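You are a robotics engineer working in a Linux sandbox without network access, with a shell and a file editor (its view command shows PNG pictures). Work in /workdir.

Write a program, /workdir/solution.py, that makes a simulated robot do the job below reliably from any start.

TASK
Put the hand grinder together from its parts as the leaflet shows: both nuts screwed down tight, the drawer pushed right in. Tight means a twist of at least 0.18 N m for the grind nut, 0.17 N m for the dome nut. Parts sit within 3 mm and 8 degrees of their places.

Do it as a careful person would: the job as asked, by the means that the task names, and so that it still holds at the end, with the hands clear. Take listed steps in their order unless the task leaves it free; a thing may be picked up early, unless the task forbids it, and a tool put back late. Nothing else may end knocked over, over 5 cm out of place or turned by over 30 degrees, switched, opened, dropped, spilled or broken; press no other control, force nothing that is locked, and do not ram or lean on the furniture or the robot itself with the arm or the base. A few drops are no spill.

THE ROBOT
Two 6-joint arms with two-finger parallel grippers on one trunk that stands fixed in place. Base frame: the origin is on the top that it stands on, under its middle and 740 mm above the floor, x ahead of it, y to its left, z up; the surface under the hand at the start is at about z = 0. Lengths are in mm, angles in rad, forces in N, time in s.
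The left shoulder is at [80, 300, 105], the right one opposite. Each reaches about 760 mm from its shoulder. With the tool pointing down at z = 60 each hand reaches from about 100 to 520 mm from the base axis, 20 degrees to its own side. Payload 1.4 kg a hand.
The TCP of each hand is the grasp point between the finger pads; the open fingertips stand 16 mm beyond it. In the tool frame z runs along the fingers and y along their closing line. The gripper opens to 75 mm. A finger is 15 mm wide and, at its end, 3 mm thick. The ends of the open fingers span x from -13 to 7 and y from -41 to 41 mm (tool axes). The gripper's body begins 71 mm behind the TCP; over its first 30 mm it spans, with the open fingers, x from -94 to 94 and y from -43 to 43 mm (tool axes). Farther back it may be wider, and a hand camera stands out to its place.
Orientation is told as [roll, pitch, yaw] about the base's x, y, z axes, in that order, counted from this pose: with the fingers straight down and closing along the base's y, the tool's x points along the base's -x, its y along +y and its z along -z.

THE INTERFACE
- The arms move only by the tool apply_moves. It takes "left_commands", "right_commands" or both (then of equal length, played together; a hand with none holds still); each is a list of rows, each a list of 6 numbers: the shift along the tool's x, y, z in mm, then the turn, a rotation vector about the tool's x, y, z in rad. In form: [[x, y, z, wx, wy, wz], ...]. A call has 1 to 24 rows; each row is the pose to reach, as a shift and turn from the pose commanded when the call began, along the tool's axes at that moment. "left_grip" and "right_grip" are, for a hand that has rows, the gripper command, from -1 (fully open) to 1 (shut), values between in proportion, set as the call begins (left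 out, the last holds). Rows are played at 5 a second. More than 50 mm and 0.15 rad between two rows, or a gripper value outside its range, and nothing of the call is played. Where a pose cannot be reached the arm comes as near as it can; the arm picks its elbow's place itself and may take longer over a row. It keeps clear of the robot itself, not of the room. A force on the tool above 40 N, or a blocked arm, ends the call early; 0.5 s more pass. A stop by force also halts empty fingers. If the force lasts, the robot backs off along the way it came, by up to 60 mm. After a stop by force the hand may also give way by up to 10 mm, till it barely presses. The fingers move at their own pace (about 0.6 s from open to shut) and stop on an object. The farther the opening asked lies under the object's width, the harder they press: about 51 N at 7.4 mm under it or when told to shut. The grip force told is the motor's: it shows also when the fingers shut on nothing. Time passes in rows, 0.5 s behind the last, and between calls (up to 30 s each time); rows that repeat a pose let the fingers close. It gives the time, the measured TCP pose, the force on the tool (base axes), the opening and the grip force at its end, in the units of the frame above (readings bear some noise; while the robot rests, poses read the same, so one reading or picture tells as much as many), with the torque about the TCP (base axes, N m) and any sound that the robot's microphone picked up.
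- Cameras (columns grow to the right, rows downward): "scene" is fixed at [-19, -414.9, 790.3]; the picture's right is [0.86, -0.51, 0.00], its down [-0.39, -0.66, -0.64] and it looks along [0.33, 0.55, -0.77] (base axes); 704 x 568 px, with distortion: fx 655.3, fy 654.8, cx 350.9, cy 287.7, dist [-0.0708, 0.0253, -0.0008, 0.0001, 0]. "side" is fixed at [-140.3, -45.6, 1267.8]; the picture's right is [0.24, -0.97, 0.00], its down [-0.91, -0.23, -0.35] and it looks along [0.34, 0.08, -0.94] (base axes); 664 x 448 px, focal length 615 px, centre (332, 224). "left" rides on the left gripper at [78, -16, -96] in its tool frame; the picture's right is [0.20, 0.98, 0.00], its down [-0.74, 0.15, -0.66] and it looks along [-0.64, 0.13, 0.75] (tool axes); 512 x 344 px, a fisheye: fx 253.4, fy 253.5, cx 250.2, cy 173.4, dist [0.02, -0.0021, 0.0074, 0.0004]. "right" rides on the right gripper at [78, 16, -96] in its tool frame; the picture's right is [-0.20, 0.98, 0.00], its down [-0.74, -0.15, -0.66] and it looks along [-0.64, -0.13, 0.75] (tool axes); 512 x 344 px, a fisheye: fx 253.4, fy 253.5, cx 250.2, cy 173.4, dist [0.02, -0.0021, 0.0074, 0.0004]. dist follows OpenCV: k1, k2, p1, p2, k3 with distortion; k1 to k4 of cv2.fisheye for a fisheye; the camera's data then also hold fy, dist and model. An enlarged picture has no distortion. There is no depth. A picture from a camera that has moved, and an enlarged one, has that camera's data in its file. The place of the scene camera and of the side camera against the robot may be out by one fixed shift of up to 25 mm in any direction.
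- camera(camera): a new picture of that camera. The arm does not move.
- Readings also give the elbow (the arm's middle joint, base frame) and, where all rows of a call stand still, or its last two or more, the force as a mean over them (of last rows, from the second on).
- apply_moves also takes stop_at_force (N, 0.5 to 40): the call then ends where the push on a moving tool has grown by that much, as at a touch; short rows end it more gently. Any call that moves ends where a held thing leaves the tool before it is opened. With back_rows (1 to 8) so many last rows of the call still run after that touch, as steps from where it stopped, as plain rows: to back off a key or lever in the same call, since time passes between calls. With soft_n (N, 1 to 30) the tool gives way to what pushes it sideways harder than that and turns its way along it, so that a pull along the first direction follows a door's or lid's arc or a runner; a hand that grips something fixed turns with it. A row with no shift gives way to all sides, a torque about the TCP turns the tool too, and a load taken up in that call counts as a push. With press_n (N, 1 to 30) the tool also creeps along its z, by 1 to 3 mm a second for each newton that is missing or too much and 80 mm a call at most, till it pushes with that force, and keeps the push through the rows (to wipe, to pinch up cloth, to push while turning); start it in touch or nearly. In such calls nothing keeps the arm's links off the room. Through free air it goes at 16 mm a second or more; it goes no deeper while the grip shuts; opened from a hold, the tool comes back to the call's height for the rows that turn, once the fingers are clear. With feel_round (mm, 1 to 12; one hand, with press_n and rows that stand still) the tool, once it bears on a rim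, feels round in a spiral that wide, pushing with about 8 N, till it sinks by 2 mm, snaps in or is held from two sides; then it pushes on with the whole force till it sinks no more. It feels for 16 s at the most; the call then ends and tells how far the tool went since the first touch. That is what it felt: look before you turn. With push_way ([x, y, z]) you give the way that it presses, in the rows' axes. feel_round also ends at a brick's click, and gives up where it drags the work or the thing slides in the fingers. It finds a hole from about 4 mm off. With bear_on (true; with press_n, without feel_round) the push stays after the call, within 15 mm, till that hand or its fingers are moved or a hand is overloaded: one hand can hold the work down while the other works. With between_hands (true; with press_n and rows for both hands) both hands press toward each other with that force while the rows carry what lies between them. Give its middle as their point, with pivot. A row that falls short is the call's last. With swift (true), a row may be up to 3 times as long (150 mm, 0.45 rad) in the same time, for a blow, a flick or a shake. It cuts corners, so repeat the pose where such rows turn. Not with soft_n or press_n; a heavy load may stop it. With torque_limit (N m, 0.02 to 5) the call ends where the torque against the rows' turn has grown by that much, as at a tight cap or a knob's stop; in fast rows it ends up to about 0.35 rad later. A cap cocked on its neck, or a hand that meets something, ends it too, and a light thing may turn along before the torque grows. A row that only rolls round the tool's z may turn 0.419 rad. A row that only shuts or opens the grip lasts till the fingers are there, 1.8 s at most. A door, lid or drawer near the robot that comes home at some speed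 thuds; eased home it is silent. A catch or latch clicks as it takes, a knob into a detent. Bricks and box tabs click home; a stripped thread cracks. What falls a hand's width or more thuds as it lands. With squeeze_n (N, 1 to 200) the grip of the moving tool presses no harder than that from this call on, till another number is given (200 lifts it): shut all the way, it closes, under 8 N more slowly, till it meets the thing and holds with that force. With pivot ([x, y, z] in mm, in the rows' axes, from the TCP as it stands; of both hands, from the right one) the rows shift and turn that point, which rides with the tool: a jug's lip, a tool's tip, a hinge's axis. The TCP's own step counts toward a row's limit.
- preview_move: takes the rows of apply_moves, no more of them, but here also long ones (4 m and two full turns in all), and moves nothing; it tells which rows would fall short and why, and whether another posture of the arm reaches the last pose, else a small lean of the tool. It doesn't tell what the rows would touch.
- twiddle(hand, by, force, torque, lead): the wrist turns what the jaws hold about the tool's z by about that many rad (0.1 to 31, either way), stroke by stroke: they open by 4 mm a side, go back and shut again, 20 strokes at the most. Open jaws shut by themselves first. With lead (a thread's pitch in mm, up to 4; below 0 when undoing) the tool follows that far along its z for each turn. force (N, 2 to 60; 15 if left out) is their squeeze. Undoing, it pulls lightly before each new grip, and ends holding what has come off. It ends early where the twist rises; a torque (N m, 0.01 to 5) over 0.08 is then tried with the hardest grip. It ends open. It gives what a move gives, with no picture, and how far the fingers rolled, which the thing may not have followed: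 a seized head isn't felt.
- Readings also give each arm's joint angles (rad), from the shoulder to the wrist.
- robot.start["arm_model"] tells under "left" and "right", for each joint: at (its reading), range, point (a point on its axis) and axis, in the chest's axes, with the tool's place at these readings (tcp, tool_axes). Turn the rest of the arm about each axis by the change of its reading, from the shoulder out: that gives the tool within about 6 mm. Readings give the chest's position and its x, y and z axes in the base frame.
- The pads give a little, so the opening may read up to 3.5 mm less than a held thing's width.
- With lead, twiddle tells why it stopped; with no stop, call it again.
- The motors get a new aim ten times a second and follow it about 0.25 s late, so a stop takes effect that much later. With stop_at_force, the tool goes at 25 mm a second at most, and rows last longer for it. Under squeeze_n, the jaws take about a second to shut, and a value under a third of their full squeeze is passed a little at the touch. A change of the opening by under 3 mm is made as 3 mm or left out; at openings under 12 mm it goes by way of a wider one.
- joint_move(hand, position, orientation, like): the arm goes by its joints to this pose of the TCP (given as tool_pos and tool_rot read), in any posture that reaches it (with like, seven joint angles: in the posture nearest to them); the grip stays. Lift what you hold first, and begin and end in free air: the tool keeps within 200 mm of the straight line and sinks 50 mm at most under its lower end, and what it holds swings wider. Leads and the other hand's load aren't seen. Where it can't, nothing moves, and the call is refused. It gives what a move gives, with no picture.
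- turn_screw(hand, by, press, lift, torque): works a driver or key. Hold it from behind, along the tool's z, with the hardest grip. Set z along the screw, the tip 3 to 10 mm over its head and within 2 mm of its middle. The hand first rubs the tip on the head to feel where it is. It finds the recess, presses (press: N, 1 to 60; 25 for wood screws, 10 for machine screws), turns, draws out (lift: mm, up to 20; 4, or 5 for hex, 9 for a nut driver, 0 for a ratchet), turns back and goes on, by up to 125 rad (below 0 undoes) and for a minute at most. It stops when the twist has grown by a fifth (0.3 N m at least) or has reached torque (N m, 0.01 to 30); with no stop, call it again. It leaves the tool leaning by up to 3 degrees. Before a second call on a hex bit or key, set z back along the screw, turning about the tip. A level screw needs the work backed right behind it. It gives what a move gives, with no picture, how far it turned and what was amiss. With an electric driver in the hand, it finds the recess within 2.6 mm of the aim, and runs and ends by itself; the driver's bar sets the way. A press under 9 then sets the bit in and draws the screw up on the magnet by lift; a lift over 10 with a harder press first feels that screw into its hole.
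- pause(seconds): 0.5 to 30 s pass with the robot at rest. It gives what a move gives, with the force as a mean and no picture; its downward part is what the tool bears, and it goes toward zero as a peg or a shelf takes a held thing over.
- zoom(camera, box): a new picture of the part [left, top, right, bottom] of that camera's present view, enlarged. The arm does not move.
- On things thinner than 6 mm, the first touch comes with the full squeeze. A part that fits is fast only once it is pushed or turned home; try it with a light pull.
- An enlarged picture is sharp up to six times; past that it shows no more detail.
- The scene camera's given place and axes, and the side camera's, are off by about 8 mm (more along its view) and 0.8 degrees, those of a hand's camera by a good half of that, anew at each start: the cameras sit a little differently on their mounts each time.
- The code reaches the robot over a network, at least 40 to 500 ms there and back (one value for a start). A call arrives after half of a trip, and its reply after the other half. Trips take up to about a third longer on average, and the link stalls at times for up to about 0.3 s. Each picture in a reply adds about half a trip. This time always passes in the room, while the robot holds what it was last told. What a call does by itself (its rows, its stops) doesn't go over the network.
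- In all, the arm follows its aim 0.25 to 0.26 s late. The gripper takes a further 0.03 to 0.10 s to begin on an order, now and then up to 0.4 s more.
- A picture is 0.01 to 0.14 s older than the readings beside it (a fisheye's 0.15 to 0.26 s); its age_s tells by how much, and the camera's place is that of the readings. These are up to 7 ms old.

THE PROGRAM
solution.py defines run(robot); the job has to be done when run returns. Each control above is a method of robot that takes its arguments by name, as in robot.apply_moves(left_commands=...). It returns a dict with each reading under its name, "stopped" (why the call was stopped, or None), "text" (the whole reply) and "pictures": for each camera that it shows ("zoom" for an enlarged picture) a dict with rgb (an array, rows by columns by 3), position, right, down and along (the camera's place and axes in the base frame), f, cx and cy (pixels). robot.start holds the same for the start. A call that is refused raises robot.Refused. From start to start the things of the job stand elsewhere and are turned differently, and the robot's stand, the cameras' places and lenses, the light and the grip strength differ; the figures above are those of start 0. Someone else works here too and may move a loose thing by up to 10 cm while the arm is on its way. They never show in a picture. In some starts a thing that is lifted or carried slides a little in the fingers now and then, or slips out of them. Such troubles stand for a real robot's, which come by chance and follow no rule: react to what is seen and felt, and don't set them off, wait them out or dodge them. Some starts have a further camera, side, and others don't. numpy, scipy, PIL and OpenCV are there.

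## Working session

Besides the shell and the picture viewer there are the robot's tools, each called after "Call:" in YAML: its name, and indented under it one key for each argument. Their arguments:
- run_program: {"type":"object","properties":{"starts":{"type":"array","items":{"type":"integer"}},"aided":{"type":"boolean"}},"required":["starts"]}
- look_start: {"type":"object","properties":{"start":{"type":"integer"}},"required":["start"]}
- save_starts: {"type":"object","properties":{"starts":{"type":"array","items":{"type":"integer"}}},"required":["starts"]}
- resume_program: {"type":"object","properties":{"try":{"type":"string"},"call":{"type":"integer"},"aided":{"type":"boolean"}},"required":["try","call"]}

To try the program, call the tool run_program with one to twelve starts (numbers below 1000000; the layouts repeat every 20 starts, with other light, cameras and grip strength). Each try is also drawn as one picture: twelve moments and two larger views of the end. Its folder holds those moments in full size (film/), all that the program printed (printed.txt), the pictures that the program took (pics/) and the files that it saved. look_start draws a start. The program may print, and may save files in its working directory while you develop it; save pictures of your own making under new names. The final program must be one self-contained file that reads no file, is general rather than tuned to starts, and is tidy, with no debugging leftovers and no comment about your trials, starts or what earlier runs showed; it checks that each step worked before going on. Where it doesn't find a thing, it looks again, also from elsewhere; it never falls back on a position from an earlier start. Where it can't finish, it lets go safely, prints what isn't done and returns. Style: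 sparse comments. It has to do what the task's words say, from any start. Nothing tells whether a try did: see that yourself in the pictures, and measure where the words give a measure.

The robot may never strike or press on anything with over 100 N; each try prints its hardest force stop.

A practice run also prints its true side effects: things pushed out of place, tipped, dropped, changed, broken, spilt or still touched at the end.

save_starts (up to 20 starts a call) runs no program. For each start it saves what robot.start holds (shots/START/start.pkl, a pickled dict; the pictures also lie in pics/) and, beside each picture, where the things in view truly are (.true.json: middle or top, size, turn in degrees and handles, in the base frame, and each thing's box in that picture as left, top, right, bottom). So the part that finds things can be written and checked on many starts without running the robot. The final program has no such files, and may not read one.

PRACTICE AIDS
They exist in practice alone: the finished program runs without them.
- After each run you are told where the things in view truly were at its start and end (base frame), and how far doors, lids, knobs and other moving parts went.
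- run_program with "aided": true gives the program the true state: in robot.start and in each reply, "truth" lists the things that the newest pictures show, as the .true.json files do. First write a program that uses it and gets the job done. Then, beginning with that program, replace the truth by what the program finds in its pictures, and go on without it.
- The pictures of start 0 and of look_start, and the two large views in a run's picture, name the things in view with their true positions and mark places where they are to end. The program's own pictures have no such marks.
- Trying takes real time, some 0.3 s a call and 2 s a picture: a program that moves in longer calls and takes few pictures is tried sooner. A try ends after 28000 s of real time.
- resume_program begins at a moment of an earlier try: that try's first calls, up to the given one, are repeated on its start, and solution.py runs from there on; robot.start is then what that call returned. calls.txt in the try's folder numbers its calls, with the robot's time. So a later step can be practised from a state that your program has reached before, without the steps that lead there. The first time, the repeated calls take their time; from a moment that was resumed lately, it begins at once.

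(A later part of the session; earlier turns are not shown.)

```bash
cd /workdir && cat src/job.py
```

```text
from planner import *

# ---------------------------------------------------------------- the job

PITCH = 1.25
DRIVEN = ("grind nut", "dome nut", "drawer")
LEADS = {"hopper": DEG, "crank": 1.5 * DEG}  # a nut drags the part under it round a little
PECKS = 2.1 * np.array([(0, 0), (0, 0), (1, 0), (-1, 0), (2, 0), (-2, 0), (0, 0), (0, 1), (0, -1), (1, 1), (-1, -1), (1, -1), (-1, 1)])


class Job:
    def __init__(self, robot):
        self.world = World(robot)
        self.arms = [Arm(self.world, hand) for hand in SIDES]
        self.survey, self.planner = Survey(self.world, self.arms), Planner(self.world, self.arms)

    def other(self, arm):
        return self.arms[arm is self.arms[0]]

    def cameras(self, arm):
        return [self.other(arm).hand, arm.hand, *sorted(self.world.lenses.keys() - SIDES.keys())]

    def find(self, *names):
        if not self.survey.search(*names):
            raise Trouble("not found: " + ", ".join(name for name in names if name not in self.world.anchors))

    def place(self, name, out=0, turn=0):
        """A part's pose so far out from its seat."""
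        return self.world.pose("body") @ shift(FITS[name].seat + FITS[name].way * out) @ spin(Z, turn)

    def misfit(self, name):
        """How far a part is out along its way, how far beside that way, and its tilt and turn against the body."""
        T, way = inv(self.place(name)) @ self.world.pose(name), FITS[name].way
        turn = 0 if name in TINTS else wrap(heading(T[:3, 0]), np.pi * (1 if name == "hopper" else 2))
        return T[:3, 3] @ way, norm(np.cross(T[:3, 3], way)), slant(T[:3, 2]), turn

    def check_body(self, arm):
        """Make sure where the body is. False if it had to be searched for."""
        world = self.world
        world.loosen("body", spreads(1.5, 1) * LEVEL)
        for camera in self.cameras(arm):
            if world.look(camera, "body", least=.48) > .48:
                say("body", camera, world.scores())
                return True
        say("body lost", world.scores())
        self.survey.find_body_again()
        return False

    def check_held(self, arm, name):
        if arm.load != name or arm.width < 5:
            self.world.forget(name)
            raise Trouble(f"the {name} is not in the hand")

    def look_in_hand(self, arm, name):
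        """Measure how the part sits in the fingers, however far it has slid."""
        world, shape = self.world, self.world.shapes[name]
        self.check_held(arm, name)
        world.loosen(name, spreads(.7, 3))
        for camera in (arm.hand, self.other(arm).hand):
            picture = world.picture(camera, world.middle(name), shape.radius + 12) or world.picture(camera)
            score = world.measure(camera, picture, name)
            say("in hand", camera, world.scores(), apply(inv(arm.pose), world.middle(name)), slant(world.pose(name)[:3, 2]) / DEG)
            for spread in (spreads(2, 5), spreads(4, 12)):
                if score < FOUND:
                    world.loosen(name, spread)
                    score = world.measure(camera, picture, name)
            if score > FOUND:
                break

    def take(self, name):
        world = self.world
        arm, grip, width = self.planner.choose_grip(name)
        planned = world.pose(name) @ grip
        self.planner.failures.append((arm.hand, planned))
        self.other(arm).park()
        arm.travel(shift(HOVER) @ planned, min(width + SPARE, 75))
        if world.holders[name] != "body":
            if not self.survey.inspect(name, arm.hand):
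                self.planner.failures.pop()
                world.forget(name)
                raise Trouble(f"the {name} is not where it was")
            change = step_between(planned, world.pose(name) @ grip)
            if norm(change[:3]) > 12 or norm(change[3:]) > 8 * DEG:
                self.planner.failures.pop()
                return None
            arm.glide(shift(14 * Z) @ world.pose(name) @ grip, hold=1)
            world.loosen(name, spreads(.5, 1))
            if world.look(arm.hand, name, least=.35) < .3:
                say("low look", world.scores())
                raise Trouble(f"the {name} does not show between the fingers")
            say("low look", world.scores(), step_between(planned, world.pose(name) @ grip))
        goal = world.pose(name) @ grip
        arm.glide(shift(2 * Z) @ goal, pace=8, hold=1)
        arm.settle(goal, (1.5, 1.5, .8))
        say("at grip", step_between(goal, arm.pose))
        arm.grip(0, 6, squeeze_n=25)
        say("width", arm.width)
        if not width - 5 < arm.width < width + 2:
            world.loosen(name, spreads(4, 6))
            raise Trouble(f"the {name} was not gripped")
        # the pads centre the part and turn it flat against them
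        T = world.pose(name) @ grip
        closing, pad = arm.pose[:3, 1], apply(T, (2, 0, 12))
        T = nudge(T, pad, np.r_[closing * (closing @ (arm.pose[:3, 3] - pad)), np.cross(T[:3, 1], closing)])
        on_shaft = world.holders[name] == "body"
        world.put(name, T @ inv(grip), spreads(.8, 2), arm.hand)
        arm.move(Z * (FITS[name].clear - self.misfit(name)[0]) if on_shaft else HOVER, hold=1)
        self.check_held(arm, name)
        self.planner.failures.pop()
        return arm

    def let_go(self, arm, name, holder, away):
        T = self.world.pose(name)
        arm.grip(min(arm.width + 14, 75), 4)
        self.world.put(name, T, spreads(3, 5), holder)
        arm.move(away, pace=20)

    def put_down(self, arm, name):
        world, rest = self.world, self.planner.choose_rest(arm)
        arm.travel(shift(HOVER) @ rest @ inv(world.pose(name)) @ arm.pose)
        self.look_in_hand(arm, name)
        goal = shift(Z * (world.drop(name, rest) - world.drop(name, world.pose(name)))) @ arm.pose
        arm.glide(shift(3 * Z) @ goal, pace=10, hold=1)
        arm.settle(goal, (4, 4, 1))
        self.let_go(arm, name, None, HOVER)
        if not self.survey.inspect(name, arm.hand):
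            world.forget(name)

    def sight(self, arm, name):
        """Measure a held part against the shaft's top or the drawer's opening, till their offset is sure."""
        world, shape = self.world, self.world.shapes[name]
        for k, camera in enumerate(self.cameras(arm)):
            own = camera == arm.hand
            target, reach = ((0, -52, 32), 60) if name == "drawer" else (Z * (SHAFT_TOP - 12), 22) if own else (Z * (SHAFT_TOP - 35), 60)
            focus, middle = apply(world.pose("body"), target), world.middle(name)
            picture = world.picture(camera, (focus + middle) / 2, norm(focus - middle) / 2 + max(shape.radius, reach * .8) + 6)
            if not own:
                world.measure_fingers(camera, picture, arm.hand)
            world.measure(camera, picture, "body", focus, reach)
            if world.measure(camera, picture, name) < FOUND and own:
                self.look_in_hand(arm, name)
            say("sight", camera, world.scores(), apply(inv(self.place(name)), world.pose(name)[:3, 3]), world.uncertainty(name, "body"))
            if k and world.uncertainty(name, "body") < .7:
                break

    def mount(self, arm, name, turn):
        world, fit = self.world, FITS[name]
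        turn += LEADS.get(name, 0)

        def tool(out, aside=(0, 0)):
            way = world.pose("body")[:3, :3] @ fit.way
            across = unit(np.cross(way, arm.pose[:3, 1]))
            return shift(np.c_[across, np.cross(way, across)] @ aside + 1.5 * Z * (name == "drawer")) @ self.place(name, out, turn) @ inv(world.pose(name)) @ arm.pose

        if not self.check_body(arm):
            return
        self.planner.failures.append((arm.hand, tool(fit.release)))
        arm.travel(tool(fit.clear))
        self.check_held(arm, name)
        if not self.check_body(arm):
            return
        world.loosen(name, spreads(.7, 2))
        self.sight(arm, name)
        arm.glide(tool(fit.clear), pace=8)
        for k, aside in enumerate(PECKS):
            arm.glide(tool(fit.mouth + 5, aside), pace=12, hold=1)
            arm.settle(tool(fit.mouth + 5, aside))
            if k in (0, 1, 6):
                world.loosen(name, spreads(1, 2.5) if k else spreads(.3, .5))
                world.loosen("body", spreads(.7, .3) * LEVEL * (k > 0))
                self.sight(arm, name)
                arm.settle(tool(fit.mouth + 4, aside))
            depth = max(fit.mouth - 9, fit.release)
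            arm.move(world.pose("body")[:3, :3] @ fit.way * (depth - 2 - self.misfit(name)[0]), pace=3, hold=1)
            self.check_held(arm, name)
            say("peck", aside, depth, np.array(self.misfit(name)))
            if self.misfit(name)[0] < (fit.mouth + depth) / 2:
                break
        else:
            arm.glide(tool(fit.clear))
            raise Trouble(f"the {name} does not go on")
        self.planner.failures.pop()
        if depth > fit.release:
            arm.glide(tool(fit.release, aside), pace=7, hold=1)
        if self.misfit(name)[0] > fit.release + 1:
            arm.move(world.pose("body")[:3, :3] @ fit.way * -3, pace=2, hold=1)
        say("lowered", np.array(self.misfit(name)))
        self.check_held(arm, name)
        self.let_go(arm, name, "body", HOVER - 30 * world.pose("body")[:3, 1] if name == "drawer" else Z * (fit.clear - fit.release))
        if not self.look_at_seat(arm, name, fit.release * (name in DRIVEN)) and not name.endswith("burr"):
            world.forget(name)

    def look_at_seat(self, arm, name, out=None):
        """Measure a part on the body: where it was last known, or where it should have sunk to if it shows better there."""
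        world, last, spread = self.world, self.world.pose(name), spreads(1.5 + 2 * np.abs(FITS[name].way), 4)
        fall = world.pose("body")[:3, :3] @ FITS[name].way * (0 if out is None else out - self.misfit(name)[0])
        guesses = inv(world.pose("body")) @ shift(np.linspace(fall, 0, int(norm(fall) / 6 + 1.7))) @ last
        focus, pictures = world.middle(name) + fall / 2, []
        for camera in self.cameras(arm):
            picture = world.picture(camera, focus, 75)
            if world.measure(camera, picture, "body", focus, 70) > FOUND:
                pictures.append((camera, picture))

        def scores(guess, least):
            world.put(name, world.pose("body") @ guess, spread, "body")
            return np.array([world.measure(*sight, name, least=least) for sight in pictures])

        world.scores()  # dev
        best = max(guesses, key=lambda guess: norm(scores(guess, np.inf))) if len(guesses) > 1 else guesses[0]
        seen = (scores(best, FOUND) > FOUND).any()
        say("seat", name, [camera[:2] for camera, _ in pictures], world.scores(), np.array(self.misfit(name)) / [1, 1, DEG, DEG], world.uncertainty(name, "body"))
        return seen

    def is_on(self, name):
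        if self.world.holders[name] != "body":
            return False
        out, aside, tilt, turn = self.misfit(name)
        if name in DRIVEN:
            return out < FITS[name].release + (15 if name == "drawer" else 2.5) and aside < 5
        return out < 2.5 and aside < 3 and tilt < (10 if name == "crank" else 6) * DEG and abs(turn - LEADS.get(name, 0)) < 5 * DEG

    def recover(self):
        """Get the hands up and clear; a part that is still held stays held."""
        for arm in self.arms:
            if arm.load and arm.width < 5:
                self.world.forget(arm.load)
            with contextlib.suppress(Trouble):
                if not arm.load and self.world.reply[arm.hand + "_grip_force"] > 3:
                    arm.grip(min(arm.width + 14, 75))
                arm.rise()

    def retry(self, step, *details, tries=10):
        """Repeat a step till it reports that it is done."""
        for _ in range(tries):
            try:
                if step(*details):
                    return
            except (Trouble, self.world.robot.Refused) as trouble:
                print("Trying again:", trouble)
                self.recover()
        raise Trouble("it did not work in several tries")

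    def fetch(self, name):
        """The arm that has the part, taking it if need be; None if the grip has to be chosen anew."""
        arm = next((arm for arm in self.arms if arm.load == name), None) or self.take(name)
        if arm:
            self.look_in_hand(arm, name)
        return arm

    def make_room(self):
        """Move away what the crank would put out of reach."""
        self.find("body", *AFTER_CRANK)
        for name in AFTER_CRANK:
            if self.world.holders[name] or not self.planner.stays_within_reach(name):
                arm = self.fetch(name)
                if not arm:
                    return False
                self.put_down(arm, name)
        return True

    def fit(self, name):
        world = self.world
        self.find("body", name)
        if self.is_on(name):
            return True
        if name in ("ring burr", "lock ring") and world.pose(name)[2, 2] < 0 and not world.holders[name]:
            world.put(name, turned_over(world.shapes[name], world.pose(name)), spreads(3, 5))
        arm = self.fetch(name)
        if arm:
            turn = self.planner.choose_approach(arm)
            if turn is None:
                self.put_down(arm, name)
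            else:
                self.mount(arm, name, turn)
        return name in world.anchors and self.is_on(name)

    def reach_arc(self, name, point, tilts, width, solids):
        """Bring an open hand round a thing on the shaft, ready for the longest turn."""
        arm, tilt, yaws = self.planner.widest_arc(point(), tilts, (width, width + 14), solids)
        if arm is None:
            raise Trouble(f"there is no room to turn the {name}")
        say("arc", arm.hand, tilt, yaws[[0, -1]])
        self.other(arm).park()
        middle = yaws[len(yaws) // 2]
        above = Z * (self.world.pose("body")[2, 3] + SHAFT_TOP + 40 - point()[2])
        arm.travel(pinch(point() + above, middle, max(tilt, .6)), width + 24)
        if not self.check_body(arm):
            raise Trouble("the body is not where it was")
        self.world.look(arm.hand, "body")
        arm.glide(pinch(point() + above, middle, max(tilt, .6)))
        arm.glide(pinch(point() + 4 * Z, middle, tilt), hold=1)
        return arm, tilt, yaws

    def screw(self, name):
        """Run a nut down stroke by stroke, then tighten it."""
        world, width = self.world, FITS[name].width
        if not self.fit(name):
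            return False
        out, height = self.misfit(name)[0], FITS[name].contacts[0][2] + (name == "dome nut")

        def point():
            return self.place(name, max(out, 0) + height)[:3, 3]

        def arc(yaws):
            return world.joints_for(arm.hand, shift(lead) @ pinch(point(), yaws, tilt))

        arm, tilt, yaws = self.reach_arc(name, point, (.55, .7), width, self.planner.surroundings(name))
        at, lead, firm, tight = len(yaws) // 2, np.zeros(3), out < .5, 0
        for stroke in range(45):
            if stroke % 6 == 0:
                world.loosen(name, spreads([.1, .1, 1], .3))
                picture = world.picture(arm.hand, world.middle(name), 55)
                world.measure(arm.hand, picture, "body", world.middle(name), 45)
                for part in ("hopper", "lock ring", name):
                    if world.holders.get(part) == "body":
                        world.measure(arm.hand, picture, part)
                say("height", world.scores(), out, self.misfit(name)[0])
                out = self.misfit(name)[0]
            arm.follow(arc(yaws[at::-1]), wait=3, hold=1, swing=.14, opening=width + 14)
            goal = pinch(point(), yaws[0], tilt)
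            arm.settle(goal, (2.5, 2.5, 1.5))
            lead = np.clip(arm.aim()[:3, 3] - goal[:3, 3], -3, 3)
            arm.grip(0, 4, squeeze_n=50 if firm else 25)
            gripped, before = arm.width, arm.pose
            if not width - 6 < gripped < width + 1.5:
                at = 0
                break
            if firm:
                free = arm.follow(arc(yaws[:9]), swing=.035, torque_limit=.26)
            else:
                free = arm.follow(arc(yaws), swing=.13, torque_limit=.15)
            turned = -step_between(before, arm.pose)[5]
            at = int(np.clip(round(turned / .1), 0, len(yaws) - 1))
            say("stroke", stroke, firm, free, out, "turned", turned, "w", gripped, arm.width)
            sunk = min(turned / (2 * np.pi) * PITCH, max(out, 0))
            world.anchors[name] = shift(-Z * sunk) @ world.anchors[name]
            out -= sunk
            tight = (tight + 1) * (firm and not free)
            if tight == 2:
                break
            firm = not free or (out < .3 and not firm)
        arm.follow(arc(np.linspace(yaws[at], yaws[len(yaws) // 2], 12)), wait=3, opening=width + 14)
        arm.move(Z * (SHAFT_TOP + 40 - FITS[name].seat[2] - height))
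        if not self.look_at_seat(arm, name) and gripped < 12:
            world.forget(name)
        return tight == 2 and self.misfit(name)[0] < 2

    def push_drawer(self):
        """Take the drawer by its knob, so that it does not droop and jam, and slide it home."""
        world = self.world
        if not self.fit("drawer"):
            return False
        cost, arm, tool = self.planner.choose_knob_grip(world.pose("body"), self.planner.surroundings("drawer"))
        if cost == np.inf:
            raise Trouble("the drawer's knob is out of reach")

        def at_knob():
            return shift(apply(world.pose("drawer"), KNOB) - apply(self.place("drawer"), KNOB)) @ self.place("drawer") @ tool

        def left_to_go():
            return -apply(inv(self.place("drawer")) @ arm.pose @ inv(tool), KNOB)[1] + KNOB[1]

        self.other(arm).park()
        arm.travel(shift(HOVER) @ at_knob(), 38)
        if not self.check_body(arm):
            return False
        world.look(arm.hand, "drawer")
        arm.glide(at_knob(), hold=1)
        arm.settle(at_knob(), (1.5, 1.5, 1.5))
        arm.grip(0, 6, squeeze_n=20)
        say("knob", arm.hand, cost, arm.width, left_to_go())
        inward, out = world.pose("body")[:3, 1], self.misfit("drawer")[0]
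        if 12 < arm.width < 20:
            for mark in np.linspace(out, 2, int(out / 16) + 2):
                arm.move(inward * max(left_to_go() - mark, 0), pace=4, hold=1)
                arm.settle(shift(Z) @ self.place("drawer", mark) @ tool, (3, 3, 1.2), 3)
                say("slid", mark, left_to_go(), step_between(self.place("drawer", mark) @ tool, arm.pose), world.reply[arm.hand + "_ft_force"])
                if left_to_go() > mark + 8:
                    break
            else:
                arm.follow(arm.bearing(self.place("drawer") @ tool[None], 6 * inward), pace=4, hold=2)
                say("pushed", step_between(self.place("drawer") @ tool, arm.pose), world.reply[arm.hand + "_ft_force"])
            world.put("drawer", self.place("drawer", max(left_to_go(), 0)), spreads(2, 3), "body")
            arm.follow(arm.bearing(arm.pose[None], 1.5 * inward), pace=6)
        arm.grip(36)
        arm.move(HOVER / 2 - 35 * inward)
        arm.move(HOVER / 2, opening=75)
        return self.look_at_seat(arm, "drawer") and self.misfit("drawer")[0] < 1.7

    def turn_body(self):
        """Take the weight off the body's feet by its shaft, and turn it till its opening can be reached."""
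        world = self.world
        self.find("body")
        angle = self.planner.choose_turn()
        if angle == 0:
            return True

        def point():
            return apply(world.pose("body"), Z * (SHAFT_TOP - 52))

        arm, tilt, yaws = self.reach_arc("body", point, (.33,), 20, self.planner.surroundings())
        sweep = min(abs(angle), np.ptp(yaws)) * np.sign(angle)
        arc = pinch(point(), yaws[len(yaws) // 2] + np.linspace(-sweep, sweep, 21) / 2, tilt)
        arm.follow(world.joints_for(arm.hand, arc[10::-1]), hold=1)
        arm.settle(arc[0], (1.5, 1.5, 3))
        arm.grip(0, 6, squeeze_n=200)
        say("shaft", arm.width, sweep, step_between(arc[0], arm.pose))
        if arm.width > 5:
            for force in (10, 14, 16, 18):
                arm.follow(arm.bearing(arc[:1], force * Z), pace=6, hold=1)
                say("lifted", force, arm.width, step_between(arc[0], arm.pose), world.reply[arm.hand + "_ft_force"])
                if arm.pose[2, 3] > arc[0, 2, 3] + 10:
                    break
            arm.follow(arm.bearing(arc, force * Z), swing=.07, hold=1)
            say("swung", arm.width, step_between(arc[-1], arm.pose), world.reply[arm.hand + "_ft_force"], world.reply[arm.hand + "_wrist_torque"])
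            arm.follow(arm.bearing(arc[-1:], 0 * Z), pace=4, hold=1)
        arm.grip(75)
        arm.glide(pinch(point() + 92 * Z, yaws[len(yaws) // 2], .6))
        expected = world.pose("body") @ spin(Z, sweep)  # dev
        self.survey.find_body_again()
        say("turned", angle, step_between(expected, world.pose("body")), world.pose("body")[:3, 3])
        return False

    def steps(self):
        yield "the body turned to where it can be worked on", self.turn_body
        for name in FITS:
            if name == "crank":
                yield "room made for the crank", self.make_room
            yield f"the {name} fitted", self.fit, name
            if name.endswith("nut"):
                yield f"the {name} tightened", self.screw, name
        yield "the drawer pushed in", self.push_drawer

    def run(self):
        steps = list(self.steps())
        try:
            self.retry(self.survey.begin, tries=3)
            while steps:
                self.retry(*steps[0][1:])
                print("Done:", steps.pop(0)[0], flush=True)
        except (Trouble, self.world.robot.Refused) as trouble:
            print(f"Stopped, as {trouble}. Not done:", "; ".join(step[0] for step in steps))
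        for arm in self.arms:
            with contextlib.suppress(Trouble, self.world.robot.Refused):
                if arm.load:
                    self.put_down(arm, arm.load)
        self.survey.park(0)


def run(robot):
    Job(robot).run()
```

```bash
cd /workdir && cat src/planner.py src/survey.py
```

```text
from survey import *

# ---------------------------------------------------------------- choosing grips

# Where a part is gripped, and its seat in the body. The rest are distances out from that seat along its way:
# where it is let go, where it first has to be in line, and where it is clear of the body.
Fit = collections.namedtuple("Fit", "width contacts seat way release mouth clear")
FITS = {
    "cone burr": Fit(29, [(0, 0, 7), (0, 0, 11)], Z * 64.5, Z, 9, 101.5, 118),
    "ring burr": Fit(44, [(0, 0, 15), (0, 0, 19)], Z * 64, Z, 2.5, 14, 118),
    "hopper": Fit(20, [(0, 0, 45.5)], Z * 72, Z, 1, 63.5, 110),
    "grind nut": Fit(30, [(0, 0, 7), (0, 0, 10)], Z * 124, Z, 7.5, 42, 58),
    "lock ring": Fit(20, [(0, 0, 7), (0, 0, 10)], Z * 134, Z, 1.5, 32, 48),
    "crank": Fit(22.8, [(0, 0, 9.8)], Z * 144, Z, .3, 22, 38),
    "dome nut": Fit(24, [(0, 0, 7.5), (0, 0, 11)], Z * 156, Z, 7, 10, 26),
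    "drawer": Fit(58.2, [(0, 33, 25), (0, 48, 25)], np.array([0, -52, 14]), -Y, 47, 88.4, 108),
}
AFTER_CRANK = ("dome nut", "drawer")
SPARE = 16
HOVER = 45 * Z
REGRASP = 2.5
KNOB = np.array([0, -23.6, 21.5])
Grips = collections.namedtuple("Grips", "poses kinds widths costs taken", defaults=[False])


def pinch(point, yaw, tilt, depth=3):
    """The tool with its pads on a point, depth mm back from the fingertips."""
    return shift(point) @ pointing(yaw, tilt) @ shift((-2, 0, depth - 16))


def grips_on(name):
    """All grips on a part, in its own frame. Those of one kind differ only by the part's symmetry."""
    fit, rows = FITS[name], []
    yaws = {"crank": circle(4), "drawer": circle(2) + np.pi / 2}.get(name, circle(24))
    tilts = np.arange(-40, 61, 10) if name in ("hopper", "drawer") else np.arange(-180, 180, 10)
    for point, depth, tilt in itertools.product(fit.contacts, (3, 6), tilts * DEG):
        rows.append((pinch(point, yaws, tilt, depth), fit.width, .5 * min(abs(tilt - .65), 1) + .4 * (depth < 6) + .8 * fit.contacts.index(point)))
    if name in TINTS:
        height = np.ptp(PIECES[name][0].grid[..., 2])
        rows.append((shift(Z * height / 2) @ spin(Z, yaws) @ spin(X, np.pi / 2) @ DOWN @ shift(-8 * Z), height, 1))
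    poses, widths, costs = zip(*rows)
    kinds = np.arange(len(rows) * len(yaws)) // (len(yaws) if name in TINTS else 1)
    grips = Grips(np.vstack(poses), kinds, np.repeat(widths, len(yaws)), np.repeat(costs, len(yaws)))
    if name == "drawer":
        # the fingers have to close past its front, which is wider than its box
        edges = [(np.interp(z, FINGER[:, 4], x), 0, z) for x in FINGER.T[:2] for z in range(-59, 17, 3)]
        grips.costs[hull_distance(apply(grips.poses, edges), *DRAWER_FRONT.hull).min(1) < 4] = np.inf
    return grips


class Planner:
    def __init__(self, world, arms):
        self.world, self.arms, self.failures = world, arms, []

    def strain(self, arm, tools, way, widths, solids):
        """How awkward it is to bring the tool to each pose from out along a way; inf where it cannot be done."""
        q = self.world.joints_for(arm.hand, shift(way * np.array([[0], [.3], [1]]))[:, None] @ tools)
        room = joint_room(q).min(0)
        cost, i = np.full(len(tools), np.inf), np.flatnonzero(room > .05)
        touch = [name for name in solids if name in ("board", "body", "it") or self.world.holders.get(name) == "body"]
        others = {name: pieces for name, pieces in solids.items() if name != "it"}
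        gaps = arm.gaps(q[:, i].reshape(-1, 6), widths[1], others, touch).reshape(3, -1).min(0)
        cost[i] = np.where(gaps > 2, np.maximum(22 - gaps, 0) / 20, np.inf)
        i = np.flatnonzero(cost < np.inf)
        shut = arm.gaps(q[0, i], widths[0], solids, touch)
        wide = arm.gaps(q[:, i].reshape(-1, 6), widths[1], solids, touch).reshape(3, -1).min(0)
        cost[i] += np.where(np.minimum(shut, wide) > 0, 3 * np.maximum(.3 - room[i], 0) + .12 * np.abs(q[0, i, 4:]).sum(1), np.inf)
        for hand, T in self.failures:
            cost += 1.5 * (hand == arm.hand) * np.exp(-norm(tools[:, :3, 3] - T[:3, 3]) / 60 - norm(norm(tools[:, :3, :3] - T[:3, :3])))
        return cost

    def costs(self, arm, name, T, grips, solids, way=HOVER):
        cost, solids = grips.costs.astype(float), {**solids, "it": [] if grips.taken else self.world.pieces(name, T)}
        for width in np.unique(grips.widths):
            i = (grips.widths == width) & (cost < np.inf)
            cost[i] += self.strain(arm, T @ grips.poses[i], way, (width + 3, min(width + SPARE, 75)), solids)
        return cost

    def mount_costs(self, arm, name, grips, solids, body):
        """For each grip, the cost of fitting the part, and the turn about its own axis at which that is best done."""
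        fit, turns = FITS[name], circle(2 if name == "hopper" else 1)
        if name == "crank":
            # gripped across its arm, the crank droops and jams
            grips = grips._replace(costs=np.where(np.abs(grips.poses[:, 0, 1]) > .7, grips.costs, np.inf))
        gone = [part for part in list(FITS)[:list(FITS).index(name)] if self.world.holders.get(part) != "body"]
        solids = {key: pieces for key, pieces in solids.items() if key not in gone}
        place, way = body @ shift(fit.seat + fit.way * fit.release), body[:3, :3] @ fit.way * (fit.clear - fit.release)
        costs = np.array([self.costs(arm, name, place @ spin(Z, turn), grips, solids, way) for turn in turns])
        return costs.min(0), turns[costs.argmin(0)]

    def surroundings(self, *without):
        """What stands about once the idle arm is parked."""
        world = self.world
        parked = {arm.hand: arm_pieces(arm.hand, world.frames(arm.hand, arm.lookouts[0]), 75) for arm in self.arms}
        return {**world.solids(without), **parked}

    def with_crank(self, solids):
        return {**solids, "body": solids["body"] + self.world.pieces("crank", self.world.pose("body") @ shift(FITS["crank"].seat))}

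    def stays_within_reach(self, name):
        """Whether a part can still be gripped once the crank stands out from the shaft."""
        solids, T = self.with_crank(self.surroundings(name, "crank")), self.world.pose(name)
        return sum(np.isfinite(self.costs(arm, name, T, grips_on(name), solids)).sum() for arm in self.arms) > 3

    def rests(self, name, solids):
        """Poses in which a part could be put down to be gripped anew."""
        world, shape = self.world, self.world.shapes[name]
        grid = np.array([(x, y, 25.) for x in range(160, 421, 15) for y in range(-240, 271, 15)])
        free = np.min([hull_distance(grid, *piece.hull) for key, pieces in solids.items() if key != "board" for piece in pieces], 0)
        usable = (np.abs(world.beyond_board(grid)) > shape.radius + 10) & (world.beyond_board(grid) < shape.radius + 60)
        usable &= apply(inv(world.pose("leaflet")), grid)[:, 1] < -60
        merit = np.where(usable, 4 * np.minimum(free - shape.radius, 50), -999)
        spots = {np.argmax(merit - norm(grid[:, :2] - (290, y))) for y in (-100, 0, 100)}
        turns = spin(Z, circle(12))
        ways = [SAME, *(turns @ spin(Y, np.pi / 2))] if name in TINTS else list(turns)
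        roll = world.pose(name)[2, 1]
        if name == "crank" and abs(roll) > .7:
            ways += list(turns @ spin(X, np.sign(roll) * 76 * DEG))
        return [world.laid(name, shift(grid[i] - apply(R, shape.middle)) @ R) for i in spots for R in ways]

    def by_kind(self, grips, costs):
        """The least cost of each kind of grip, for each arm."""
        return np.array([costs(arm).reshape(grips.kinds[-1] + 1, -1).min(1) for arm in self.arms])

    def detours(self, name, solids):
        """Rests, what each kind of grip costs there, and what it costs to get from each to the part's seat."""
        solids = self.with_crank(solids) if name in AFTER_CRANK else solids
        grips, rests = grips_on(name), self.rests(name, solids)
        goal = self.by_kind(grips, lambda arm: self.mount_costs(arm, name, grips, solids, self.world.pose("body"))[0])
        tables = np.array([self.by_kind(grips, lambda arm: self.costs(arm, name, T, grips, solids)) for T in rests])
        for _ in range(3):
            onward = (tables + goal).min((1, 2))
            goal = np.minimum(goal, (tables + onward[:, None, None]).min(0) + REGRASP)
        return rests, onward, goal

    def choose_grip(self, name):
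        """The arm, the grip and its width that lead best to the part's seat."""
        grips, solids, T = grips_on(name), self.surroundings(name), self.world.pose(name)
        here, poses = np.full((2, len(grips.poses)), np.inf), np.array([grips.poses] * 2)
        for skew in (0, .2, .4):
            # in a tight spot, a part is gripped a little askew
            for axis in spin(Z, circle(8 if skew else 1))[:, :3, 0] if here.min() == np.inf else ():
                skewed = nudge(SAME, self.world.shapes[name].middle, np.r_[0, 0, 0, skew * axis @ T[:3, :3]]) @ grips.poses
                costs = np.array([self.costs(arm, name, T, grips._replace(poses=skewed), solids) for arm in self.arms])
                here, poses = np.minimum(here, costs), np.where((costs < here)[..., None, None], skewed, poses)
        goal = self.by_kind(grips, lambda arm: self.mount_costs(arm, name, grips, solids, self.world.pose("body"))[0])
        total = here + goal[:, grips.kinds]
        if total.min() > REGRASP + 1.5 and here.min() < np.inf:
            total = here + self.detours(name, solids)[2][:, grips.kinds]
        if total.min() == np.inf:
            raise Trouble(f"the {name} cannot be gripped")
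        side, i = np.unravel_index(total.argmin(), total.shape)
        say("grip", name, self.arms[side].hand, total.min(), here[side, i], (here + goal[:, grips.kinds]).min(), "phi", slant(-grips.poses[i][:3, 2]) / DEG,
            "tilt", slant(-(T @ grips.poses[i])[:3, 2]) / DEG, grips.widths[i])
        return self.arms[side], poses[side, i], grips.widths[i]

    def held(self, arm):
        """The present grip, for each turn of the part about its axis that leaves it the same."""
        turns = circle(24 if arm.load in TINTS else 1)
        poses = spin(Z, turns) @ inv(self.world.pose(arm.load)) @ arm.pose
        return turns, Grips(poses, 0 * turns, 0 * turns + arm.width + 1, 0 * turns, True)

    def choose_approach(self, arm):
        """The turn at which the held part can be fitted; None if it has to be gripped anew."""
        (turns, grips), solids = self.held(arm), self.surroundings(arm.load)
        for slack in (0, 3):
            costs, own = self.mount_costs(arm, arm.load, grips, solids, shift(Z * slack) @ self.world.pose("body"))
            if costs.min() < np.inf:
                return (turns + own)[costs.argmin()]
        return None

    def choose_rest(self, arm):
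        """A pose to let go of the held part in, as little above the ground as the fingers allow."""
        (turns, grips), solids = self.held(arm), self.surroundings(arm.load)
        rests, onward, _ = self.detours(arm.load, solids)
        options = []
        for height in (1, 3, 5, 8, 12, 20):
            for T, rest in zip(shift(Z * height) @ rests, np.minimum(onward, 20) + height):
                if not options or rest < min(options, key=first)[0]:
                    costs = self.costs(arm, arm.load, T, grips, solids)
                    options.append((costs.min() + rest, T @ spin(Z, turns[costs.argmin()])))
        cost, T = min(options, key=first)
        if cost == np.inf:
            raise Trouble(f"there is no place for the {arm.load}")
        return T

    def widest_arc(self, point, tilts, widths, solids):
        """The arm, the tilt and the falling yaws of the longest turn that a hand can make about an upright axis."""
        best = (0, None, None, [])
        for arm, tilt in itertools.product(self.arms, tilts):
            yaws = heading(point - arm_base(arm.hand)) + np.linspace(1.7, -1.7, 35)
            cost = self.strain(arm, pinch(point, yaws, tilt), 8 * Z, widths, solids)
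            for good, run in itertools.groupby(range(len(yaws)), lambda i: cost[i] < 1.4):
                run = list(run)
                if good and len(run) > 4:
                    best = max(best, ((2 - cost[run]).sum(), arm, tilt, yaws[run]), key=first)
        return best[1:]

    def choose_knob_grip(self, body, solids):
        """The cost, the arm and the tool's pose in the drawer's frame for sliding it in by its knob."""
        roll, tilt = np.array(list(itertools.product(np.linspace(-.8, .8, 9), (.8, .9, 1)))).T
        tools = shift(KNOB) @ spin(Y, roll) @ pinch(0 * Z, np.pi / 2, tilt, 4)
        places = body @ shift(FITS["drawer"].seat) @ tools
        costs = [self.strain(arm, places, -55 * body[:3, 1], (18, 36), solids) + np.abs(roll) for arm in self.arms]
        side, i = np.unravel_index(np.argmin(costs), np.shape(costs))
        return np.min(costs), self.arms[side], tools[i]

    def choose_turn(self):
        """How far the body has to be turned for the crank and the drawer to go on."""
        world, totals = self.world, []
        angles = np.array(sorted(range(-165, 181, 15), key=abs)) * DEG
        for angle in angles:
            body, solids, total = world.pose("body") @ spin(Z, angle), self.surroundings(*PARTS), .5 * abs(angle) + .8 * (angle != 0)
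            solids["body"] = world.pieces("body", body)
            for name, fit in FITS.items():
                if name in ("crank", "drawer"):
                    total += min(self.mount_costs(arm, name, grips_on(name), solids, body)[0].min() for arm in self.arms)
                if name != "drawer":
                    solids["body"] += world.pieces(name, body @ shift(fit.seat))
            runway = apply(body, [(x, -185, 20) for x in (-40, 40)])
            if min(hull_distance(runway, *solids[name][0].hull).min() for name in ("leaflet", "trunk")) < 10:
                total = np.inf
            totals.append(total + self.choose_knob_grip(body, solids)[0])
            if totals[0] < 3:
                break
        say("turn costs", np.array(totals))
        return angles[np.argmin(totals)]
from arms import *

# ---------------------------------------------------------------- finding things

LARGE = ("body", "hopper", "drawer", "crank")
# the small parts' colours beside the board's: log of red to green, and of blue to green
TINTS = {"ring burr": (-.11, .19), "cone burr": (-.11, .16), "grind nut": (-.14, .24), "dome nut": (.06, -.36), "lock ring": (.72, .14)}
TWO_FACED = ("ring burr", "grind nut", "lock ring")
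MIDDLE = np.array([330., 50, 10])
SURE = .58
BONUS = {"grind nut": .15, "ring burr": .1}


def circle(count):
    return np.arange(count) * 2 * np.pi / count


def attitudes(name):
    """The ways in which a thing may lie."""
    if name in TINTS:
        tilts = {0: 1, 22: 6, 45: 10, 68: 12, 90: 12, 112: 12, 145: 8, 180: 1}
        return [spin(Z, a) @ spin(Y, tilt * DEG) for tilt, count in tilts.items() for a in circle(count) if tilt <= 90 or name not in TWO_FACED]
    if name == "crank":
        return [spin(Z, a) @ spin(X, roll * DEG) for roll in (0, 76, -76) for a in circle(30)]
    return list(spin(Z, circle(36)[:18 if name == "hopper" else 36]))


def turned_over(shape, T):
    return T @ shift(shape.middle) @ spin(X, np.pi) @ shift(-shape.middle)


def chroma(pixels):
    r, g, b = np.log(np.mean(pixels, 0) + 8)
    return np.array([r - g, b - g])


def dotted(view, T):
    """Whether the grind nut's ring of dots shows on the top of a part at T."""
    uv = view.project(apply(T, spin(Z, circle(96))[:, :3, 0] * 12.2 + 10 * Z)).astype(np.float32)
    waves = np.abs(np.fft.rfft(cv2.remap(view.tone.mean(2), uv[None], None, cv2.INTER_LINEAR)[0])) / 48
    return waves[12] > .03 + 1.5 * np.median(waves[8:17])


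class Survey:
    def __init__(self, world, arms):
        self.world, self.arms = world, arms
        self.overviews, self.white = {}, {}

    def overview(self, camera):
        """A whole picture, with the camera's error taken out by means of what is known already."""
        world = self.world
        self.overviews[camera] = picture = world.picture(camera)
        if camera in SIDES and world.widths[camera] > 72:
            world.measure_fingers(camera, picture, camera)
        if "board" not in world.anchors:
            self.find_board(camera)
        if "board" in world.anchors and world.measure(camera, picture, "board") > FOUND:
            grid = np.array([(x, y, 1) for x in np.linspace(-.9, .9, 15) for y in np.linspace(-.9, .9, 9)]) * BOARD
            points, placed = apply(world.pose("board"), grid), world.camera(camera)
            rgb, valid = resample(picture, apply(inv(placed), points).reshape(15, 9, 3))
            clear = valid.ravel() & ~world.screen(camera)(points, placed[:3, 3])
            self.white[camera] = chroma([np.median(rgb.reshape(-1, 3)[clear], 0)])
        else:
            del self.overviews[camera]

    def view(self, camera, spot, reach, size, picture=None):
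        return View(picture or self.overviews[camera], self.world.camera(camera), spot, reach, size, self.world.screen(camera))

    def find_board(self, camera):
        shape, view = self.world.shapes["board"], self.view(camera, MIDDLE, 480, 200)
        places = itertools.product((-60, 0, 60), (-120, -40, 40, 120), circle(90)[:45])
        guesses = [view.match(shape, shift(MIDDLE + [x, y, -10]) @ spin(Z, yaw), 70) for x, y, yaw in places]
        fits = [view.fit(shape, T, T, np.diag(spreads(30, 4) ** 2)) for _, T in sorted(guesses, key=first)[-8:]]
        score, T, _ = max(fits, key=first)
        if score > .55:
            away = heading(T[:3, 0]) + np.pi * (T[:2, 1] @ T[:2, 3] < 0)
            self.world.put("board", shift(T[:3, 3] * [1, 1, 0]) @ spin(Z, away), spreads([40, 40, .1], [.01, .01, 4]))

    def find_leaflet(self):
        """It stands somewhere along the board's far side."""
        world, shape, board = self.world, self.world.shapes["leaflet"], self.world.pose("board")
        world.forget("leaflet")
        views = [self.view(camera, apply(board, (0, 240, 100)), 450, 220) for camera in self.overviews]
        best = board @ shift(Y * 185)
        for across, out, turn in ((range(-200, 201, 16), range(-36, 37, 12), range(-9, 10, 3)), (range(-12, 13, 4), range(-8, 9, 4), range(-2, 3))):
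            poses = (best @ shift((x, y, 0)) @ spin(Z, yaw * DEG) for x, y, yaw in itertools.product(across, out, turn))
            best = max(poses, key=lambda T: sum(view.match(shape, T, 0)[0] for view in views))
        world.put("leaflet", best, spreads(1, 1), "board")

    def spots(self):
        """Places round the board where a picture shows something compact that is not known yet, the clearest first."""
        world, found = self.world, []
        grid = np.dstack([*np.meshgrid(np.arange(-480, 480, 2.), np.arange(-380, 300, 2.)), np.full((340, 480), 18)])
        points = apply(world.pose("board"), grid)
        along, behind, _ = np.moveaxis(apply(inv(world.pose("leaflet")), points), -1, 0)
        table = (points[..., 0] > 0) & ((np.abs(along) > 210) | (behind < 15))
        for camera, picture in self.overviews.items():
            placed = world.camera(camera)
            rgb, valid = resample(picture, apply(inv(placed), points))
            eye = placed[:3, 3]
            ground = eye + (points[2::4, 2::4].reshape(-1, 3) - eye) * (eye[2] - 1) / (eye[2] - 18)
            hidden = cv2.resize(world.screen(camera)(ground, eye).reshape(85, 120).astype(np.float32), (480, 340))
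            clear = cv2.erode((valid & (hidden < .3)).astype(np.uint8), np.ones((3, 3)))
            gx, gy = np.gradient(cv2.GaussianBlur(tones(rgb), (0, 0), 1), axis=(0, 1))
            a, b, c = (cv2.GaussianBlur((u * v).sum(2) * clear, (0, 0), 4) for u, v in ((gx, gx), (gx, gy), (gy, gy)))
            busy = np.sqrt(np.maximum(a + c - np.hypot(a - c, 2 * b), 0))
            peaks = (busy == cv2.dilate(busy, np.ones((17, 17)))) & (busy > .07) & table
            for spot, strength, colour in zip(points[peaks], busy[peaks], cv2.blur(rgb, (9, 9))[peaks]):
                if chroma([colour])[0] - self.white[camera][0] > -.35:
                    found.append((strength * (1 if camera in SIDES else .4), camera, spot))
        return [(camera, spot) for _, camera, spot in sorted(found, key=first, reverse=True)]

    def guesses(self, name, view, spot, span):
        shape = self.world.shapes[name]
        poses = (self.world.laid(name, shift(spot - apply(R, shape.middle)) @ R) for R in attitudes(name))
        return [view.match(shape, T, span) for T in poses]

    def recognise(self, name, camera, picture, spot, span=15):
        """How well, and in which pose, a thing fits a close picture."""
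        shape, fits = self.world.shapes[name], []
        view = self.view(camera, spot, shape.radius + span + 3, 170, picture)
        doubt = np.diag(spreads([8, 8, 4], [10, 10, .1] if name in TINTS else [.5, .5, 6] if name == "body" else [5, 5, 6]) ** 2)
        guesses = self.guesses(name, view, spot, span)
        for _, T in sorted(guesses, key=first)[-8:] + guesses[:1] * (name in TINTS):
            T = view.fit(shape, T, self.world.laid(name, T), doubt, (2.5, 1.2))[1]
            close = self.view(camera, apply(T, shape.middle), 1.2 * shape.radius, int(90 + 2.5 * shape.radius), picture)
            score, T, _ = close.fit(shape, T, self.world.laid(name, T), doubt, (2.5, 1.2))
            outline = close.samples(shape, T)[1]
            close.screen, close.valid = None, np.ones_like(close.valid)
            score *= min(1, 1.6 * len(outline) / len(close.samples(shape, T)[1]))
            if name in TINTS and len(outline):
                inside = cv2.fillConvexPoly(np.zeros(close.valid.shape, np.uint8), cv2.convexHull(outline.astype(np.int32)), 1)
                score -= max(norm(chroma(close.rgb[inside > 0]) - self.white[camera] - TINTS[name]) - .2, 0)
            if name == "grind nut":
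                T = T if T[:3, 2] @ (close.eye - T[:3, 3]) > 0 else turned_over(shape, T)
                score, T = (score, T) if dotted(close, T) else (score - .2, turned_over(shape, T))
            propped = .5 < T[2, 2] < .985 and abs(self.world.beyond_board(apply(T, shape.middle))) > shape.radius + 5
            fits.append((score + .03 * (T[2, 2] > .985) - .1 * propped + BONUS.get(name, 0), name, T, camera, picture))
        return max(fits, key=first)

    def accept(self, score, name, T, camera, picture):
        if name == "body":
            T = shift([*T[:2, 3], BOARD[2]]) @ spin(Z, heading(T[:3, 0]))
        self.world.put(name, T, spreads([8, 8, .2], [.1, .1, 3]) if name == "body" else spreads([8, 8, 5], 6))
        self.world.rest(name)
        self.world.measure(camera, picture, name)
        for other in sorted(self.overviews.keys() - {camera}) if name == "body" else ():
            if other not in SIDES:
                self.world.loosen((other, "camera"), spreads(12, .3))
            self.world.look(other, name)
        self.world.rest(name)
        say("found", name, camera, score, self.world.middle(name), slant(self.world.pose(name)[:3, 2]) / DEG)

    def find_large(self, name, least):
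        world, shape, rough, tried = self.world, self.world.shapes[name], [], []
        for camera, spot in self.spots()[:50]:
            spot = spot + Z * (shape.middle[2] - 8)
            view = self.view(camera, spot, 1.6 * shape.radius, int(70 + shape.radius))
            score, T = max(self.guesses(name, view, spot, .6 * shape.radius), key=first)
            sight = apply(T, shape.middle) - view.eye
            rough.append((score, camera, view.eye + sight * (spot - view.eye)[2] / sight[2]))
        best = (0,)
        for _, camera, spot in sorted(rough, key=first, reverse=True):
            if len(tried) < 5 and best[0] < .7 and not any(camera == c and norm(spot - p) < 12 for c, p in tried):
                tried.append((camera, spot))
                picture = world.picture(camera, spot, shape.radius + 15) or self.overviews[camera]
                best = max(best, self.recognise(name, camera, picture, spot), key=first)
        if best[0] > least:
            self.accept(*best)

    def find_small(self, least):
        world, tried, unsure = self.world, [], []
        for camera, spot in self.spots():
            missing = [name for name in TINTS if name not in world.anchors]
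            taken = [world.middle(name) for name in TINTS if name not in missing] + [p for c, p in tried if c == camera]
            if missing and len(tried) < 10 + 3 * len(missing) and all(norm(spot - p) > 22 for p in taken):
                tried.append((camera, spot))
                picture = world.picture(camera, spot, 36) or self.overviews[camera]
                best = max((self.recognise(name, camera, picture, spot) for name in missing), key=first)
                if best[0] > SURE:
                    self.accept(*best)
                else:
                    say("unsure", best[:2], camera, spot)
                    unsure.append(best)
        for score, name, T, *sight in sorted(unsure, key=first, reverse=True):
            apart = all(norm(T[:3, 3] - world.middle(other)) > 22 for other in TINTS if other in world.anchors)
            if score > least and name not in world.anchors and apart:
                self.accept(score, name, T, *sight)

    def park(self, lookout):
        for arm in self.arms:
            with contextlib.suppress(Trouble):
                arm.park(lookout)

    def search(self, *names):
        """Look, from several places if need be, till these things are known."""
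        world = self.world
        for lookout, least in enumerate(np.linspace(.55, .47, len(LOOKOUTS))):
            if all(name in world.anchors for name in names):
                break
            self.park(lookout)
            self.overviews = {}
            for camera in sorted(world.lenses):
                self.overview(camera)
            for name in LARGE:
                if name not in world.anchors:
                    self.find_large(name, least)
            self.find_small(least)
        return all(name in world.anchors for name in names)

    def orient(self, cameras):
        """Find the board and the leaflet afresh."""
        self.world.reset_errors()
        self.world.forget("leaflet")
        self.world.forget("board")
        self.overviews = {}
        for camera in cameras:
            self.overview(camera)
        if self.overviews:
            self.find_leaflet()
        return bool(self.overviews)

    def begin(self):
        """Raise the arms, first the one that is farther from the leaflet, and find everything."""
        fixed, raised = sorted(self.world.lenses.keys() - SIDES.keys()), []
        far_side = self.world.pose("board")[:3, 1] if self.orient(fixed) else X
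        for arm in sorted(self.arms, key=lambda arm: arm.pose[:3, 3] @ far_side):
            arm.withdraw()
            arm.park()
            raised.append(arm.hand)
            if not self.orient(raised):
                self.orient(fixed)
        for lookout in range(1, len(LOOKOUTS)):
            if not self.overviews:
                self.park(lookout)
                self.orient(raised + fixed)
        if not self.overviews:
            raise Trouble("the parts board was not found")
        self.search(*PARTS)
        return True

    def inspect(self, name, camera):
        """Look closely at a loose thing. False if it is not there any more."""
        world, shape = self.world, self.world.shapes[name]
        picture = world.picture(camera, world.middle(name), shape.radius + 20) or world.picture(camera)
        score, _, T, *_ = sight = self.recognise(name, camera, picture, world.middle(name), 20)
        alike = world.pose(name)[:3, 2] @ T[:3, 2] > .97 and (name in (*TINTS, "hopper") or world.pose(name)[:3, 0] @ T[:3, 0] > .97)
        least = max(score - BONUS.get(name, 0) - (.2 if alike else .06), FOUND)
        world.loosen(name, spreads(2, 3))
        kept = world.measure(camera, picture, name, least=least)
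        say("inspect", name, score, kept, alike, world.surprise)
        if score > .5 and kept < least:
            self.accept(*sight)
        elif kept > FOUND:
            world.rest(name)
        return score > .5 or kept > FOUND

    def find_body_again(self):
        """Search for the body, with all that is on it."""
        world, bare = self.world, self.world.shapes["body"]
        self.park(0)
        on = {name: inv(world.pose("body")) @ world.pose(name) for name in world.anchors if world.holders[name] == "body"}
        world.shapes["body"] = Shape(sum((world.pieces(*item) for item in on.items()), BODY))
        world.shapes["body"].middle = bare.middle
        for name in ("body", *on):
            world.forget(name)
        found = self.search("body")
        world.shapes["body"] = bare
        if not found:
            raise Trouble("the body was not found")
        for name, T in on.items():
            world.put(name, world.pose("body") @ T, spreads(1, 2), "body")
```

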